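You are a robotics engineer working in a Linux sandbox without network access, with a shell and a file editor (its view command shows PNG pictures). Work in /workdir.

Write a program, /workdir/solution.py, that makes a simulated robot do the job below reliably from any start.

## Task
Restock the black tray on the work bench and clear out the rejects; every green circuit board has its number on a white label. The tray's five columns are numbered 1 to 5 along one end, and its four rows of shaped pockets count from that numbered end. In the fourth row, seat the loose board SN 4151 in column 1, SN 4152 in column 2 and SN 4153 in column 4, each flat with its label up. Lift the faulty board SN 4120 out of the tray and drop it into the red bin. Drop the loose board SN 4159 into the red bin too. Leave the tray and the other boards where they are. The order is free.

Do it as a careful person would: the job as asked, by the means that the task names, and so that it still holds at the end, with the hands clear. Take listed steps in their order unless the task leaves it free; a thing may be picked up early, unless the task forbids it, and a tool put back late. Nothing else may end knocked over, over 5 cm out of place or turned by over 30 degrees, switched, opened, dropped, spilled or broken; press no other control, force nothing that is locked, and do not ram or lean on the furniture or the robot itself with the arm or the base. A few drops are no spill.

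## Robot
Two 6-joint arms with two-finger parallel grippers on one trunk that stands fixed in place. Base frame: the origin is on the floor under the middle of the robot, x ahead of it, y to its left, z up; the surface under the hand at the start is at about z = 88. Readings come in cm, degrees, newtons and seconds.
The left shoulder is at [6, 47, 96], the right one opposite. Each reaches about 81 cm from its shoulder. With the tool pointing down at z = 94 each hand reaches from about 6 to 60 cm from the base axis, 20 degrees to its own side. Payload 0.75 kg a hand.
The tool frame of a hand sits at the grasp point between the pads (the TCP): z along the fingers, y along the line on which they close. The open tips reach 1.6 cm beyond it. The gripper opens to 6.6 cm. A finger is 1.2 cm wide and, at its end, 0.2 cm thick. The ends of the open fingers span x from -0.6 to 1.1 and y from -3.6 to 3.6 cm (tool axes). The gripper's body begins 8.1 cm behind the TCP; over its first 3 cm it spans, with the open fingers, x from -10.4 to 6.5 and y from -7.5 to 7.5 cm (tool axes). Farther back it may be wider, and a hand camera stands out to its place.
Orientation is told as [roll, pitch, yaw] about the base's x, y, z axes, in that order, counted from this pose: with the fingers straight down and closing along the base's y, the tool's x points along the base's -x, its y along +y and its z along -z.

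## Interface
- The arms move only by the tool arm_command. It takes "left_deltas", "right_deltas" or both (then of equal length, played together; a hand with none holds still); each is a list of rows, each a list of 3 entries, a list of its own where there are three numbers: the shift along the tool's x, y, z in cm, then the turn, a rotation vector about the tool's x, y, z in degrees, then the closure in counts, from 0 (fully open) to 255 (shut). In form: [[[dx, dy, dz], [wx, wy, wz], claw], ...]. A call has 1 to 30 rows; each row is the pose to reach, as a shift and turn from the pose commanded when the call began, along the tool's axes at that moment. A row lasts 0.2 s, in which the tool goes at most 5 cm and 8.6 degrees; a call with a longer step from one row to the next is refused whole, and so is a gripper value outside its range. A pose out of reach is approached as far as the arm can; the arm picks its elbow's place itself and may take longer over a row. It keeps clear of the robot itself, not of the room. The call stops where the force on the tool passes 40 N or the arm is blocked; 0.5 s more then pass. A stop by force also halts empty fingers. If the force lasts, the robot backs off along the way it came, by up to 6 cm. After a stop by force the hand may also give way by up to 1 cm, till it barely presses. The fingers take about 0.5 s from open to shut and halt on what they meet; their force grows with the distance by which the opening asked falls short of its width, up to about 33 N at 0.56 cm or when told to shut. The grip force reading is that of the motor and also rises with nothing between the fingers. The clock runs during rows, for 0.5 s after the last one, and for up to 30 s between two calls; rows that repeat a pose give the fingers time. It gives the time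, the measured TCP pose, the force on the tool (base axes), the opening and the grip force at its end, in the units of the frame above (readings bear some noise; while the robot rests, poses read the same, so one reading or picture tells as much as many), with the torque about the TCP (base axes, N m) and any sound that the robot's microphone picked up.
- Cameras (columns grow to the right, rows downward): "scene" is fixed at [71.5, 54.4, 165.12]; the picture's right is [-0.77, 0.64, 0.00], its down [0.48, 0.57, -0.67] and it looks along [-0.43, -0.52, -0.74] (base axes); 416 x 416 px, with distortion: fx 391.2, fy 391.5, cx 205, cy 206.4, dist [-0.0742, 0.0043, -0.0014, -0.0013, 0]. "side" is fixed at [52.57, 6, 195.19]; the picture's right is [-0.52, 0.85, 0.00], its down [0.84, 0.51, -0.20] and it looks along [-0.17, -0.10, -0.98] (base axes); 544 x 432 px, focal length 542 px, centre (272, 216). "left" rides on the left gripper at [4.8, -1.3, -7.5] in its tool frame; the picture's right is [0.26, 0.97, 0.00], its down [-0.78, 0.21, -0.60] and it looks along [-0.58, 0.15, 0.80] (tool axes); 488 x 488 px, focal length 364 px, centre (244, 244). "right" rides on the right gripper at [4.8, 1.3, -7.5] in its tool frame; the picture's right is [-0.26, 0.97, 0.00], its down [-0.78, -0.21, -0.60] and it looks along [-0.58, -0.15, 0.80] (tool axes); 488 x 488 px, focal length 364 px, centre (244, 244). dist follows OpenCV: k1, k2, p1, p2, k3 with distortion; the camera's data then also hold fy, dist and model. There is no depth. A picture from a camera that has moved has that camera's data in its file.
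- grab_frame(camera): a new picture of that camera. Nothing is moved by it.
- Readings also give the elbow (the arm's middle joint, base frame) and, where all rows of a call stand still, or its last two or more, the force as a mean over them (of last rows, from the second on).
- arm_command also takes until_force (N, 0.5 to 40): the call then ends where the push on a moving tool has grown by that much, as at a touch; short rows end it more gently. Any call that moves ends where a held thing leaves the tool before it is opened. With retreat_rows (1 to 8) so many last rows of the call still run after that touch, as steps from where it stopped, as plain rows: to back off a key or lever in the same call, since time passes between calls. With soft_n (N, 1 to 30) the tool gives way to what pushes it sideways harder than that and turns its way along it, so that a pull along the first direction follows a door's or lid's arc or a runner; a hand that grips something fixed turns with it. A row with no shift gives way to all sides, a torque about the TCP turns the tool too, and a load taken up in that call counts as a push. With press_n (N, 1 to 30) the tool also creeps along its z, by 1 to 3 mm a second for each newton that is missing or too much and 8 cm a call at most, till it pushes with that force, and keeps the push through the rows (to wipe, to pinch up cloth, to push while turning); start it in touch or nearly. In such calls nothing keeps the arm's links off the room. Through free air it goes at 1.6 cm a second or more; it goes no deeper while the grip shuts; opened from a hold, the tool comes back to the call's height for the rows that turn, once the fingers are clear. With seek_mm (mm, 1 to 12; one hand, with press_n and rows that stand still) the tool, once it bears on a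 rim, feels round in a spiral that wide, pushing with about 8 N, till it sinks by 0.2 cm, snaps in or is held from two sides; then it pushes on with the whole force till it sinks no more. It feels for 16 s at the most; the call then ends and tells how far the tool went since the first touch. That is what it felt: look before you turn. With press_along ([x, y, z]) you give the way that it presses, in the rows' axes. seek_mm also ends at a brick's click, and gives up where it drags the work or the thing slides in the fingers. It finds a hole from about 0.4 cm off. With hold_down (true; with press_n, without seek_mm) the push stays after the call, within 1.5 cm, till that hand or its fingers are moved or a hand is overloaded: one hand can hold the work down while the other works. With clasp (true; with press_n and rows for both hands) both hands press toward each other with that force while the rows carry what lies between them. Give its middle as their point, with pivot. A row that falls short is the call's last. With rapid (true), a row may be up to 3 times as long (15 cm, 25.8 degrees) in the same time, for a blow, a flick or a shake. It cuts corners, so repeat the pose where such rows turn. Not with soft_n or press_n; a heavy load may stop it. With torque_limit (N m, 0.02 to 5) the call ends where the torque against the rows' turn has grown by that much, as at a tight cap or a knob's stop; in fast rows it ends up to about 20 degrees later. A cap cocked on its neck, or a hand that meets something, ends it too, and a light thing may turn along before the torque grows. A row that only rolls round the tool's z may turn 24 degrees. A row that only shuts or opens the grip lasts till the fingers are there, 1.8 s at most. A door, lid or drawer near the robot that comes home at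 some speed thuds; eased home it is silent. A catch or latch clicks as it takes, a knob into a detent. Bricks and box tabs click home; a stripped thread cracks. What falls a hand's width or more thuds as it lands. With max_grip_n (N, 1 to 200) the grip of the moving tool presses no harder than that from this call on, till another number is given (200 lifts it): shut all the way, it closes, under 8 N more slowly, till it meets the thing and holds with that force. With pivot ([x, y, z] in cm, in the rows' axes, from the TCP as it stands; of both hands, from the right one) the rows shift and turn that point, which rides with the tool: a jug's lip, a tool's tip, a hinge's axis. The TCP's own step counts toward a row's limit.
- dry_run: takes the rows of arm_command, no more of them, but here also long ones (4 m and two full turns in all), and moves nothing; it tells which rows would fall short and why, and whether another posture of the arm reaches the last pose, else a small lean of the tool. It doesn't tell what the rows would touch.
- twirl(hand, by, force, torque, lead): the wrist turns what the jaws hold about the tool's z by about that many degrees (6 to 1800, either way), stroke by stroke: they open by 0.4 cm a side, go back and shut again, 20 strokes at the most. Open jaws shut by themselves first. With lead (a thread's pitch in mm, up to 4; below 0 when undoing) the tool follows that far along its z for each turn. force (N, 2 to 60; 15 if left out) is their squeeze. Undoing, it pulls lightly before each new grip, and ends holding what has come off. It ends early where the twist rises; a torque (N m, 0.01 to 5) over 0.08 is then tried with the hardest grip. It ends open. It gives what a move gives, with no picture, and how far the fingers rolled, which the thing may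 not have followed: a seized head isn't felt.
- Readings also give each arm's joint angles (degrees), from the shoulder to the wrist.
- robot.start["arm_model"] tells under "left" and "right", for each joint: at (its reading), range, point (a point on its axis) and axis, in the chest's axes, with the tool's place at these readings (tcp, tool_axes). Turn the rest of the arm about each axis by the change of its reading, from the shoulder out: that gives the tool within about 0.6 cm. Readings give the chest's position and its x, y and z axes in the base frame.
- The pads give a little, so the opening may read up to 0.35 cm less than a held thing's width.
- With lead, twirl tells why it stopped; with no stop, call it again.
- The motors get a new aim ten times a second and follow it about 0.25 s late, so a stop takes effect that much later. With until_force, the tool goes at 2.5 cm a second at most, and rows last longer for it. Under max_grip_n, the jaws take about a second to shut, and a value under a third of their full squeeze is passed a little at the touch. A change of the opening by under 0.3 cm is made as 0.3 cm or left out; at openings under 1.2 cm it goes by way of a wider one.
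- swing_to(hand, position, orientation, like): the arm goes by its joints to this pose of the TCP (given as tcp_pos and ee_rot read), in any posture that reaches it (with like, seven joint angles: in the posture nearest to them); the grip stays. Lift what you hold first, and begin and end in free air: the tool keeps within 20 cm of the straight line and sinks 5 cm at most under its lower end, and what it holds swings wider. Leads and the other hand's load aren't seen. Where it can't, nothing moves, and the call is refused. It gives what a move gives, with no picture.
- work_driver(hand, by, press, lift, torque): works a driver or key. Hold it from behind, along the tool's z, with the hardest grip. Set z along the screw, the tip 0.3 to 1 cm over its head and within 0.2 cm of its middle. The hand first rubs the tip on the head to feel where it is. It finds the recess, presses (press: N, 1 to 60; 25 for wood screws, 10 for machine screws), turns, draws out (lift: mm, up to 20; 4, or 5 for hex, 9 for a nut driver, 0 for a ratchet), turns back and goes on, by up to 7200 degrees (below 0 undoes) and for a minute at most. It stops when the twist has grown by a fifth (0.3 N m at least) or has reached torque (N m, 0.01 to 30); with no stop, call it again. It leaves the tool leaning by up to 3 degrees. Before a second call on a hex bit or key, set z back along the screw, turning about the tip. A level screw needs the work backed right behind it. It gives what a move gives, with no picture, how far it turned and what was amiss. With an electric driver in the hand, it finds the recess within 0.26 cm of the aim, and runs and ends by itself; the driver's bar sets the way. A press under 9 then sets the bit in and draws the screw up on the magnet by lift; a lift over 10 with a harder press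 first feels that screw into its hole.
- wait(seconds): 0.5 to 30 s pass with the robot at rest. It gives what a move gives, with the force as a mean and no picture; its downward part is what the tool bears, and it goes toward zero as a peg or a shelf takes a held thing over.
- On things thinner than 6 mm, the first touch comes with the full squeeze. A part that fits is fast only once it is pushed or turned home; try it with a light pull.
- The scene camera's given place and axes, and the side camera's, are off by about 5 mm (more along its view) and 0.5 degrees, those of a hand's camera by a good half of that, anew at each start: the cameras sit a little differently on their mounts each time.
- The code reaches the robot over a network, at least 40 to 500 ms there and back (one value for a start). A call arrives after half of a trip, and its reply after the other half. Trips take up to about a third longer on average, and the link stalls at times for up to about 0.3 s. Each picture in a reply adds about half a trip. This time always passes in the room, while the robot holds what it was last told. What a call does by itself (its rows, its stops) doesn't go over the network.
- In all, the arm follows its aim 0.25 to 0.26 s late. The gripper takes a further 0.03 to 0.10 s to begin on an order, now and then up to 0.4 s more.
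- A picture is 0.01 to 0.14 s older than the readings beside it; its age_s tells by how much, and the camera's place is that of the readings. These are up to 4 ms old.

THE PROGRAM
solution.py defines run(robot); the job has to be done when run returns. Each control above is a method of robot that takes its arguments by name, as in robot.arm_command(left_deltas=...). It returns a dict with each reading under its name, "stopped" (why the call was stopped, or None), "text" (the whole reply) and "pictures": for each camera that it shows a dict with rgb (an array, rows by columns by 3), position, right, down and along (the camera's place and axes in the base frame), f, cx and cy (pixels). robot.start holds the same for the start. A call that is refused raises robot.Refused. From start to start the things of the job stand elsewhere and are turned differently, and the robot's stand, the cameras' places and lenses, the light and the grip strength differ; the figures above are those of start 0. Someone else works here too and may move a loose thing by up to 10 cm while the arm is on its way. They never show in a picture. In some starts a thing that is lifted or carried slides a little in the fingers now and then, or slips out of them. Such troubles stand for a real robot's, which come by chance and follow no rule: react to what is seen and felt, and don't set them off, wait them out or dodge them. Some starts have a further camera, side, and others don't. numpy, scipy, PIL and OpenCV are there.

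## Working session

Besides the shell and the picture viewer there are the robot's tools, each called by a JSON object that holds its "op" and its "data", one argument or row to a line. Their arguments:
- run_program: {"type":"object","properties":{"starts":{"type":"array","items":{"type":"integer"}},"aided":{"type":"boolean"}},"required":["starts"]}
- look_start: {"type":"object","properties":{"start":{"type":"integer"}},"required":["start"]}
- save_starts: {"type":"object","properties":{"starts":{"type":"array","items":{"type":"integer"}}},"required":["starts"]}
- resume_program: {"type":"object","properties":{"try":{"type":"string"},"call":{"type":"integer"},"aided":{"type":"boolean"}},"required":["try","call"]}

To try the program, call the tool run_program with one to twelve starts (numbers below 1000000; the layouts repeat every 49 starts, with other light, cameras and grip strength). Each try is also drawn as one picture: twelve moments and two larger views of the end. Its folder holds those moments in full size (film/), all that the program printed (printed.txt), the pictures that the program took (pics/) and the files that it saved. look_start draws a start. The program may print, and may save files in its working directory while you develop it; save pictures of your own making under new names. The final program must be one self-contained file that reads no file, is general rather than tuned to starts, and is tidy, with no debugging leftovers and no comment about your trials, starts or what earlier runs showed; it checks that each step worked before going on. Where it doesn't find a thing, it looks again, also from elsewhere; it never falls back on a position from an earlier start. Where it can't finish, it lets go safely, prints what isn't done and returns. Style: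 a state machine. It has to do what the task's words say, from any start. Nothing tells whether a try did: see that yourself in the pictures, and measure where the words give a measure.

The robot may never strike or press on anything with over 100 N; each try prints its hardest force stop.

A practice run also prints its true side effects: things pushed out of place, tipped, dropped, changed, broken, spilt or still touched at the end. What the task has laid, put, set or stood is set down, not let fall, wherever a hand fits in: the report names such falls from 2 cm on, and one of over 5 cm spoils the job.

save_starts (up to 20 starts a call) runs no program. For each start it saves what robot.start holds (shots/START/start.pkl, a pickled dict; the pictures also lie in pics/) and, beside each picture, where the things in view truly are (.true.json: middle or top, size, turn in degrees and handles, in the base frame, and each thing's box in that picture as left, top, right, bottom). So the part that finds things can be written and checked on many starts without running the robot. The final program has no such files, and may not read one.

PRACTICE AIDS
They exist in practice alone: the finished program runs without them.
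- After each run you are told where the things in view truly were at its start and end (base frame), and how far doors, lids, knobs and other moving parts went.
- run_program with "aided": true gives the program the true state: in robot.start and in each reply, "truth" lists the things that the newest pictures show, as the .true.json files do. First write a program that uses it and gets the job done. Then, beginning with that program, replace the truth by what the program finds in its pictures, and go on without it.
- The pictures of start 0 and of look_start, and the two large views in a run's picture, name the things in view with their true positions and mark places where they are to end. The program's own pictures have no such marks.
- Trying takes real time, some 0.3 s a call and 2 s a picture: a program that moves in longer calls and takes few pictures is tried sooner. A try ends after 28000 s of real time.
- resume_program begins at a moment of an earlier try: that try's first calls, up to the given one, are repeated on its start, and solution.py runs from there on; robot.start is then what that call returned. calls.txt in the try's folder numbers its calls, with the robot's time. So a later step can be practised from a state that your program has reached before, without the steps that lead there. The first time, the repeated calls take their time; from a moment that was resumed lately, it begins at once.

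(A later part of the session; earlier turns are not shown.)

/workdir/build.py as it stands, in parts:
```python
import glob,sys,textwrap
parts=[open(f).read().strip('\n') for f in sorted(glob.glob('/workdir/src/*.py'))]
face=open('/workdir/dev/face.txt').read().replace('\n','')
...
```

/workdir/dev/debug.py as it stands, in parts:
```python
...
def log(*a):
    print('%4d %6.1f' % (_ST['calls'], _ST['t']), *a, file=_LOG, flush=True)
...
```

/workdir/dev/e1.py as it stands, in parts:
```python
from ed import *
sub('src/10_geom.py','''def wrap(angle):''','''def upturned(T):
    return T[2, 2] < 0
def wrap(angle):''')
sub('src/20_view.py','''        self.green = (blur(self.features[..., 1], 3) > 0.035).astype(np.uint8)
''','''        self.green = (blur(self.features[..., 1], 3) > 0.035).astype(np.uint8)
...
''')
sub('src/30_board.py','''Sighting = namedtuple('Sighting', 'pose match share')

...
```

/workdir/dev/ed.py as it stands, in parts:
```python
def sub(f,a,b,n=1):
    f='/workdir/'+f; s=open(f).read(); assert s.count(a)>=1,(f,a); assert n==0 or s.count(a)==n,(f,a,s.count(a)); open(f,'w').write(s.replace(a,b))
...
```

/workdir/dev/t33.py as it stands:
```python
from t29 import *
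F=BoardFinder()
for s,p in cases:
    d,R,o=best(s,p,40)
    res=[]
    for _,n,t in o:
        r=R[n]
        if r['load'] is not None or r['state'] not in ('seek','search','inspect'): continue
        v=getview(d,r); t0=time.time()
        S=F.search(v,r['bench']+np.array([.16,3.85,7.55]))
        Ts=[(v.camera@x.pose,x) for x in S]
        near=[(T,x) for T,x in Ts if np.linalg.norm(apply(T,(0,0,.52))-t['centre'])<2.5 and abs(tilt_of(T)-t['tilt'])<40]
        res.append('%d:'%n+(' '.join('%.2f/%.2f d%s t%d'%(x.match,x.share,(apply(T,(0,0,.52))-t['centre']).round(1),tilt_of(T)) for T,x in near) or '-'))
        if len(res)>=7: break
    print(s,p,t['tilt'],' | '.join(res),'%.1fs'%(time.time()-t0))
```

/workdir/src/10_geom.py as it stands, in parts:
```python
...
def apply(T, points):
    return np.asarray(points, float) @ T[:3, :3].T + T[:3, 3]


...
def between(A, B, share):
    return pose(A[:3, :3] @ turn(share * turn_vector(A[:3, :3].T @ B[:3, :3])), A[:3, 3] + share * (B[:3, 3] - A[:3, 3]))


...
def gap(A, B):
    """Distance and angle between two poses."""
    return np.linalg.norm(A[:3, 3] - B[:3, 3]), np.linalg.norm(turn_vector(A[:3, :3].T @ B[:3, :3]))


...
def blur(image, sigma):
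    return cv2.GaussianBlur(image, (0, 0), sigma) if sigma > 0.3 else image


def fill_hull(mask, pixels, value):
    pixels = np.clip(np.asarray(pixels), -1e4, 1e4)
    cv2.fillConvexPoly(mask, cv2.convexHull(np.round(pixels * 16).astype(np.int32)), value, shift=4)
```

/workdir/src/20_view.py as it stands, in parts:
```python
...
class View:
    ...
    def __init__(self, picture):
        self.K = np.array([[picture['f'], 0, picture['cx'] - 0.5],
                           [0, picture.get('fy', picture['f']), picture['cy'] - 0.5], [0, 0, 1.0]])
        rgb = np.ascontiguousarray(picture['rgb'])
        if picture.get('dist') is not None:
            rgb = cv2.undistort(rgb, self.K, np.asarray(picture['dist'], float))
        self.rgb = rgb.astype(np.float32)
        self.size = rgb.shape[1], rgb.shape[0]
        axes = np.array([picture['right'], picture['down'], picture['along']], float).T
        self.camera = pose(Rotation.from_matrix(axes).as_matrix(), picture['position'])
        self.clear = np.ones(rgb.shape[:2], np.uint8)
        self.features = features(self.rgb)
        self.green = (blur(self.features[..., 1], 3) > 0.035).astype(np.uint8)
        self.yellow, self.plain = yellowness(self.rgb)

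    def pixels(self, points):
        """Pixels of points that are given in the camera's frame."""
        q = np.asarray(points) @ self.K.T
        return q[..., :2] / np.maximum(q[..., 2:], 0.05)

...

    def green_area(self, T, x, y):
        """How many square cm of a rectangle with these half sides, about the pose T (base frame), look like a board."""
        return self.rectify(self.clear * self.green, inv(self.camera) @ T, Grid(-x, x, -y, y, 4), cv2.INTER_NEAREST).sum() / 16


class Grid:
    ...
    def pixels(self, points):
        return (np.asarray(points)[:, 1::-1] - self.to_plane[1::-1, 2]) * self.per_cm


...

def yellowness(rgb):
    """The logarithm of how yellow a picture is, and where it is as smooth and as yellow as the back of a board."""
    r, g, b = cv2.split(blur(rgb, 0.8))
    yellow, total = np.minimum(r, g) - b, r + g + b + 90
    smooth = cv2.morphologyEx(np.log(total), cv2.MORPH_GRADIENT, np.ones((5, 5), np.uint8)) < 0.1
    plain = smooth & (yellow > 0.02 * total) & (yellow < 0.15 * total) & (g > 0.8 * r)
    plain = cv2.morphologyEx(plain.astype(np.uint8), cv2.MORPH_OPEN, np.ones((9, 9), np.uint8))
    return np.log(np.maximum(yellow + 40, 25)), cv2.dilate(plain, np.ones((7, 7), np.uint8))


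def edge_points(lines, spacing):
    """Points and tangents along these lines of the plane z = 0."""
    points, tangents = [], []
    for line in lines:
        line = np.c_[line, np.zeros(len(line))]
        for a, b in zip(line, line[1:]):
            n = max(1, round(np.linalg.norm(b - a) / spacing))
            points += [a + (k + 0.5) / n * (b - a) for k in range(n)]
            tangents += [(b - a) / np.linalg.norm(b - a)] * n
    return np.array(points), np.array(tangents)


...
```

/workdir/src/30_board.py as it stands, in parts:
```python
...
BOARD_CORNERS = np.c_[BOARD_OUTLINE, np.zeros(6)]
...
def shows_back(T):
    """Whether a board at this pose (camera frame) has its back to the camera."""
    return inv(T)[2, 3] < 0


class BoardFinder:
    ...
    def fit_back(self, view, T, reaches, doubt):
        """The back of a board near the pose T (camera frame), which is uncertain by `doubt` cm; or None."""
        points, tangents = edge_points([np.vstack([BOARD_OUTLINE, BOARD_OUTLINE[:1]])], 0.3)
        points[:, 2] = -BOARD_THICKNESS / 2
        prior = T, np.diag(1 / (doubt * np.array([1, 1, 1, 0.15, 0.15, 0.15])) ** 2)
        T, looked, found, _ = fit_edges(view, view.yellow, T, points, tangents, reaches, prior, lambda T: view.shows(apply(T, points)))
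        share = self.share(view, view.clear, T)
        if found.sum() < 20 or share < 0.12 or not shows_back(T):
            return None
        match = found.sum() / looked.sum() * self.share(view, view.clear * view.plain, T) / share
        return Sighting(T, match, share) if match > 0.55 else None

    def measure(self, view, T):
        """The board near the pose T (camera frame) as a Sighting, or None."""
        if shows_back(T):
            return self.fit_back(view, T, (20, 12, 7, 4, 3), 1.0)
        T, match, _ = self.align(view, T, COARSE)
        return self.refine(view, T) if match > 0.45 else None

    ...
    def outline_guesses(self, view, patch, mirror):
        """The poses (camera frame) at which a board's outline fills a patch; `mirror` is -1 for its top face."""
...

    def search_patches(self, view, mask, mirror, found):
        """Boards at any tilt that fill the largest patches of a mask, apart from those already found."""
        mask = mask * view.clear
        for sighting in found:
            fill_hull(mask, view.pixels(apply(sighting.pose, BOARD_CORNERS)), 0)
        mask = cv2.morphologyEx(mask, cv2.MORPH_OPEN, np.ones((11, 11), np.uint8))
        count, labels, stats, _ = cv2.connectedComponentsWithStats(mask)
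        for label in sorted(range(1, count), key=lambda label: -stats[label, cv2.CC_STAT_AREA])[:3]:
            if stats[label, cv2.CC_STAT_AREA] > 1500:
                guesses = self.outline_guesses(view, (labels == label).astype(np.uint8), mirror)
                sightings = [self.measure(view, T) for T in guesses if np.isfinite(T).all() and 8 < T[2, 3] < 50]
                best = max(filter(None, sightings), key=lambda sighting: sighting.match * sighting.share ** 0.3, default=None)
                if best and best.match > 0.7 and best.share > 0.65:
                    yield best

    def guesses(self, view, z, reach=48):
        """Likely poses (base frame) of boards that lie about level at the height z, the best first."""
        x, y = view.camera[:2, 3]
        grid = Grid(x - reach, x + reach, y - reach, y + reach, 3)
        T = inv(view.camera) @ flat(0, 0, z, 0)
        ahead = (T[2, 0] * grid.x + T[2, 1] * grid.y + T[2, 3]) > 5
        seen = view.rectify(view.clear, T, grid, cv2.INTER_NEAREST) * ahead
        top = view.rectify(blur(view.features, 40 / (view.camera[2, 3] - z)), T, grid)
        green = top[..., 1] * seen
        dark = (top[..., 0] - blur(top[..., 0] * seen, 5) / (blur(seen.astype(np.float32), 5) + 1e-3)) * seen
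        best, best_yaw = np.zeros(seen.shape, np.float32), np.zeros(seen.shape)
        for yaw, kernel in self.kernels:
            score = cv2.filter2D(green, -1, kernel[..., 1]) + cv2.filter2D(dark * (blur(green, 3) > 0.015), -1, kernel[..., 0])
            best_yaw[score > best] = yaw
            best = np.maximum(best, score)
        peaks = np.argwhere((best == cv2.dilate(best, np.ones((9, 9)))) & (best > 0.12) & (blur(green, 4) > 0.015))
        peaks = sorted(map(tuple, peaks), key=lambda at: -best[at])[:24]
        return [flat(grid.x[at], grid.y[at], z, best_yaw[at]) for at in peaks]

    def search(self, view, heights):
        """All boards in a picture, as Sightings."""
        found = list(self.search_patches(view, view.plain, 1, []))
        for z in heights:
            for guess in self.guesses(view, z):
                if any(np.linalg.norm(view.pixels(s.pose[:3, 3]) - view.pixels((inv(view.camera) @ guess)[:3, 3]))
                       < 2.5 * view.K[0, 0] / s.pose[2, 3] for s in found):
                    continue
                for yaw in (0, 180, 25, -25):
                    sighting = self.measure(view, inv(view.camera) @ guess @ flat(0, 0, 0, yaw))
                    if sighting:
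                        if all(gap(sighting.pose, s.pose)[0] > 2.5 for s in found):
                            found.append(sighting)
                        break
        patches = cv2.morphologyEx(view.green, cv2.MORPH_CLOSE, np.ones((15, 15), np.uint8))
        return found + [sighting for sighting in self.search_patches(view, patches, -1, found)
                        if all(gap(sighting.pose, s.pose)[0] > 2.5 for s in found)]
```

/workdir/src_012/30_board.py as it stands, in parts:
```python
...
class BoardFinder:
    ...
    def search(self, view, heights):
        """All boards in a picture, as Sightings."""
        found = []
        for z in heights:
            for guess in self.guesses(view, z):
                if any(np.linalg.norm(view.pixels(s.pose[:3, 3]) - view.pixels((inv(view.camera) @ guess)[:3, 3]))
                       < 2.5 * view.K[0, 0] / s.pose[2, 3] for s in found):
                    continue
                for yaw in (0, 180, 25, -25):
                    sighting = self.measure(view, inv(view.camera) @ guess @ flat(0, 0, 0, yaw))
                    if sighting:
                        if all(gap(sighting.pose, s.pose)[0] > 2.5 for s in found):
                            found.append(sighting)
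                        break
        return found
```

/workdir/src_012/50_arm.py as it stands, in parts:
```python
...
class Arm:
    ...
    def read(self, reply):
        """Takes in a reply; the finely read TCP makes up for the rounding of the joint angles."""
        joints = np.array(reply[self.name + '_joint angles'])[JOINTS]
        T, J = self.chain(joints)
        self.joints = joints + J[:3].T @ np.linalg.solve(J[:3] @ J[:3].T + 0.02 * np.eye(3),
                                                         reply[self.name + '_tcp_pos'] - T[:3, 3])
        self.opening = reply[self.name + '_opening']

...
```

```bash
cd /workdir && cat > dev/e2.py <<'E'
from ed import *
sub('src/20_view.py','''        self.yellow, self.plain = yellowness(self.rgb)
''','''        self.yellow, self.tint = yellowness(self.rgb)
''')
between('src/20_view.py','''def yellowness(rgb)''','''def edge_points''','''def yellowness(rgb):
    """How yellow a picture is: as a logarithm to find edges in, and as a share of the brightness where it is smooth."""
    r, g, b = cv2.split(blur(rgb, 0.8))
    yellow, total = np.minimum(r, g) - b, r + g + b + 90
    smooth = cv2.morphologyEx(np.log(total), cv2.MORPH_GRADIENT, square(5)) < 0.1
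    return np.log(np.maximum(yellow + 40, 25)), blur(yellow / total, 1.5) * (smooth & (g > 0.8 * r))


''')
sub('src/20_view.py','''    def green_area(''','''    def plain(self, level):
        """The smooth areas that are as yellow as the back of a board, at this level or more."""
        areas = ((self.tint > level) & (self.tint < 0.15)).astype(np.uint8)
        return cv2.dilate(cv2.morphologyEx(areas, cv2.MORPH_OPEN, square(9)), square(7)) * self.clear

    def green_area(''')
sub('src/10_geom.py','''def fill_hull(''','''def square(size):
    return np.ones((size, size), np.uint8)


def fill_hull(''')
import re,glob
for f in glob.glob('/workdir/src/*.py'):
    s=open(f).read()
    t=re.sub(r'np\.ones\(\((\d+), \1\)(, np\.uint8)?\)',r'square(\1)',s)
    if t!=s: open(f,'w').write(t)
sub('src/30_board.py','view.clear * view.plain, T','view.plain(0.005), T')
between('src/30_board.py','''    def search_patches(''','''    def guesses(''','''    def search_patches(self, view, mask, mirror, floor, found):
        """Adds to `found` the boards, at any tilt but above the floor, that fill the largest other patches of a mask."""
        for sighting in found:
            fill_hull(mask, view.pixels(apply(sighting.pose, BOARD_CORNERS)), 0)
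        count, labels, stats, _ = cv2.connectedComponentsWithStats(cv2.morphologyEx(mask, cv2.MORPH_OPEN, square(11)))
        areas = stats[:, cv2.CC_STAT_AREA]
        for label in sorted(np.flatnonzero(areas[1:] > 1500) + 1, key=lambda label: -areas[label])[:3]:
            guesses = self.outline_guesses(view, (labels == label).astype(np.uint8), mirror)
            sightings = [self.measure(view, T) for T in guesses if 8 < T[2, 3] < 50 and (view.camera @ T)[2, 3] > floor - 12]
            sightings = [s for s in sightings if s and s.match > 0.7 and s.share > 0.65
                         and apply(view.camera @ s.pose, BOARD_CORNERS)[:, 2].min() > floor]
            if sightings:
                best = max(sightings, key=lambda s: s.match)
                found += [best] * all(gap(best.pose, s.pose)[0] > 2.5 or gap(best.pose, s.pose)[1] > 90 for s in found)

''')
sub('src/30_board.py','''        found = list(self.search_patches(view, view.plain, 1, []))
''','''        found = []
''')
between('src/30_board.py','''        patches = cv2.morphologyEx(view.green''',None,'''        green = cv2.morphologyEx(view.green, cv2.MORPH_CLOSE, square(15)) * view.clear
        for mask, mirror in ((view.plain(0.04), 1), (view.plain(0.012), 1), (green, -1)):
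            self.search_patches(view, mask, mirror, min(heights) - 1.3, found)
        return found
''')
sub('src/30_board.py','''        fill_hull(mask, view.pixels(apply(sighting.pose, BOARD_CORNERS)), 0)
''','''        if mirror < 0 or shows_back(sighting.pose):
                fill_hull(mask, view.pixels(apply(sighting.pose, BOARD_CORNERS)), 0)
''')
E
cd dev && python3 e2.py && cd .. && python3 dev/t33.py && grep -v play runs/012_start14/log.txt | grep -n -A3 "INSPECT" | sed -n 30,70p
```

```text
2 (33.8, -29.8, 88.5) 176 58:1.00/1.00 d[ 0.4 -0.1  0.2] t176 | 54:0.99/1.00 d[ 0.4 -0.1  0.2] t175 | 134:1.00/1.00 d[ 0.4 -0.1  0.3] t174 | 55:0.99/1.00 d[ 0.4 -0.   0.2] t175 | 60:- | 57:0.99/1.00 d[0.4 0.  0.3] t175 | 79:1.00/1.00 d[ 0.4 -0.2  0.2] t175 2.0s
15 (41.2, 23.5, 88.5) 176 137:1.00/0.90 d[ 0.1 -0.4  0.2] t175 | 71:0.99/1.00 d[ 0.2 -0.4  0.3] t175 | 70:0.99/0.98 d[ 0.1 -0.5  0.5] t175 | 53:- | 62:- | 147:0.99/1.00 d[ 0.2 -0.3  0.2] t172 | 143:0.99/1.00 d[ 0.1 -0.3  0.4] t173 3.7s
23 (49, 27.8, 88.5) 176 146:1.00/0.98 d[ 0.2  0.1 -0.3] t174 | 147:1.00/0.92 d[ 0.2  0.1 -0.2] t174 | 59:0.98/1.00 d[ 0.3 -0.1  0. ] t175 | 68:0.98/1.00 d[ 0.3 -0.1  0. ] t175 | 67:0.98/0.95 d[ 0.1 -0.1 -0.1] t174 | 58:0.98/1.00 d[ 0.1 -0.2  0.1] t174 | 50:- 2.5s
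27 (43.4, -34, 88.5) 176 78:1.00/1.00 d[-0.3  0.   0.4] t175 | 69:1.00/1.00 d[-0.3  0.   0.4] t175 | 87:1.00/1.00 d[-0.4 -0.   0.4] t175 | 61:0.99/1.00 d[-0.2  0.   0.4] t175 | 86:1.00/1.00 d[-0.3  0.1  0.6] t176 | 58:- | 77:1.00/1.00 d[-0.2  0.2  0.6] t176 1.9s
33 (33.1, 11.7, 88.5) 176 167:1.00/1.00 d[-0.   0.1  0.1] t175 | 163:1.00/1.00 d[ 0.2 -0.2 -0.8] t169 | 164:- | 166:0.72/1.00 d[ 0.3 -1.4 -0.7] t152 | 169:- | 176:0.79/0.99 d[ 0.3 -0.7 -0.8] t158 4.7s
33 (44.9, 20.8, 88.5) 176 168:0.99/1.00 d[ 0.1  0.1 -0.1] t175 | 164:0.99/1.00 d[0.1 0.  0. ] t176 | 25:0.99/0.93 d[ 0.  -0.   0.1] t175 | 170:0.98/1.00 d[0.1 0.1 0.1] t176 | 180:0.98/1.00 d[-0.   0.3  0.4] t176 | 163:0.99/1.00 d[0.  0.  0.1] t175 | 166:- 1.5s
12 (43.4, -37.9, 88.5) 176 148:0.99/0.95 d[ 0.4  0.3 -0.1] t174 | 143:- | 156:0.99/1.00 d[ 0.4  0.2 -0.2] t176 | 144:- | 150:- | 152:- 2.1s
2 (44.3, 26.8, 89.2) 172 127:0.95/0.96 d[ 0.2 -0.1  0.2] t172 | 33:0.97/0.97 d[ 0.2 -0.   0.3] t171 | 32:0.95/1.00 d[ 0.2 -0.1  0.3] t171 | 38:- | 35:0.98/1.00 d[ 0.1 -0.1  0.3] t170 | 126:0.97/1.00 d[ 0.1 -0.1  0.4] t172 | 133:0.99/1.00 d[ 0.1 -0.1  0.4] t172 2.9s
36 (40.4, 31.3, 89.9) 15 40:0.93/1.00 d[ 0.6 -0.  -0.1] t15 | 133:0.93/1.00 d[ 0.7 -0.  -0.1] t15 | 37:0.93/1.00 d[ 0.6 -0.  -0.1] t15 | 52:0.93/1.00 d[ 0.6 -0.  -0.1] t15 | 49:0.93/1.00 d[ 0.6 -0.  -0.2] t15 | 46:0.93/1.00 d[ 0.6 -0.  -0.1] t15 | 34:0.93/1.00 d[ 0.6 -0.1 -0.1] t15 1.1s
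9 (39.9, 20.5, 89.1) 180 135:0.98/0.91 d[0.  0.4 0.1] t179 | 136:0.98/1.00 d[0.1 0.4 0.1] t179 | 36:0.98/0.91 d[0.  0.4 0.1] t179 | 127:- | 28:- | 30:- | 129:0.97/0.98 d[0.  0.5 0.2] t178 1.8s
36 (35, 26.2, 90.9) 132 132:0.73/1.00 d[ 0.6  0.2 -0. ] t127 | 134:0.72/1.00 d[0.7 0.2 0.1] t127 | 136:0.80/1.00 d[0.6 0.1 0.2] t134 | 139:0.76/1.00 d[ 0.7  0.2 -0.2] t128 | 140:0.70/0.82 d[0.7 0.1 0.2] t130 | 146:- 4.0s
14 (40.2, 18.7, 90.9) 66 183:- | 170:- | 137:- | 144:- | 194:- | 184:- | 186:- 1.0s
--
173: 214  455.7 INSPECT 4152
174- 218  474.7   p65 r tcp[ 43.42 -32.9   98.97] op6.59 
175- 218  474.7     watch True 4152 [ 45.37 -36.22  88.27] rpy[   0.6   -0.1 -147.5] d0.24 tip [ 3.28 -1.92  8.85] -90[ 0.1 19.7 -0.6]
176- 218  474.7 PREPARE 4152
--
201: 254  560.7 INSPECT 4152
202- 258  579.2   p74 r tcp[ 42.77 -30.25  99.12] op6.59 tray d[-0.13  0.06  0.38] 2.19 sd[0.13 0.07 0.13] 
203- 258  579.2     watch True 4152 [ 43.89 -33.89  88.27] rpy[   0.7    0.1 -162.2] d0.23 tip [ 3.34 -1.83  9.01] -90[-0.1 19.8 -0.2]
204- 258  579.2 PREPARE 4152
--
222: 280  633.3 INSPECT 4152
223- 283  637.5   p81 r tcp[ 42.96 -30.34  99.45] op6.59 tray d[0.03 0.19 0.08] 0.95 sd[0.07 0.08 0.11] 
224- 283  637.5     watch True 4152 [ 43.71 -33.95  88.27] rpy[   0.8   -0.1 -162.4] d0.25 tip [ 3.04 -1.7   9.34] -90[ 0.6 19.3 -0. ]
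225- 283  637.5 PREPARE 4152
--
259: 324  719.0 INSPECT 4152
260- 328  728.9   p95 r tcp[ 52.95 -32.56  99.38] op6.59 
261- 328  728.9     watch True 4151 [ 52.62 -29.04  88.36] rpy[ 0.5 -0.   0.4] d0.30 tip [ 3.75 -1.58  9.18] -90[-0.1 20.6  0.7]
262- 328  728.9 PREPARE 4151
--
287: 357  772.2 INSPECT 4151
288- 359  776.7   p104 r tcp[ 52.78 -32.53  99.48] op6.59 
289- 359  776.7     watch True 4151 [ 52.56 -28.98  88.36] rpy[0.6 0.1 0.7] d0.04 tip [ 3.59 -1.61  9.28] -90[-0.2 19.9 -0.1]
290- 359  776.7 PREPARE 4151
--
315: 395  829.8 INSPECT 4151
316- 397  834.3   p113 r tcp[ 46.63 -25.78 101.6 ] op6.59 tray d[ 0.03 -0.02  0.08] 0.03 sd[0.05 0.03 0.16] 
317- 397  834.3     watch True 4151 [ 46.86 -22.66  95.79] rpy[ 0.2 -0.1  0.3] d0.02 tip [ 3.2  -1.24  3.95] -90[-1.1 20.8 -0.1]
318- 397  834.3 PREPARE 4151
--
351: 435  880.0 INSPECT 4151
352- 438  885.0   p127 r tcp[42.23 -6.48 99.45] op6.59 tray d[ 0.04 -0.05  0.16] 0.79 sd[0.01 0.01 0.03] 
353- 438  885.0     watch True 4118 [42.4  -3.11 91.33] rpy[ 0.5  0.2 -0.3] d0.12 tip [ 3.23 -1.48  6.25] -90[-0.1 19.5  0. ]
354: 438  885.0 INSPECT 4151
355- 444  903.2   p128 l tcp[40.73  9.69 99.57] op6.56 tray d[-0.06 -0.02  0.09] 0.19 sd[0.02 0.01 0.03] 
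356- 444  903.2     watch True 4120 [42.24 11.61 91.43] rpy[ 0.2 -0.1  0.5] d0.28 tip [ 2.21 -0.32  6.16] -90[-10.7   9.5   1.3]
357- 444  903.2 PREPARE 4120
--
383: 476  958.2 INSPECT 4120
384- 478  963.1   p137 l tcp[39.89 15.15 99.12] op6.59 tray d[ 0.01 -0.02  0.  ] 0.11 sd[0.03 0.03 0.07] 
```

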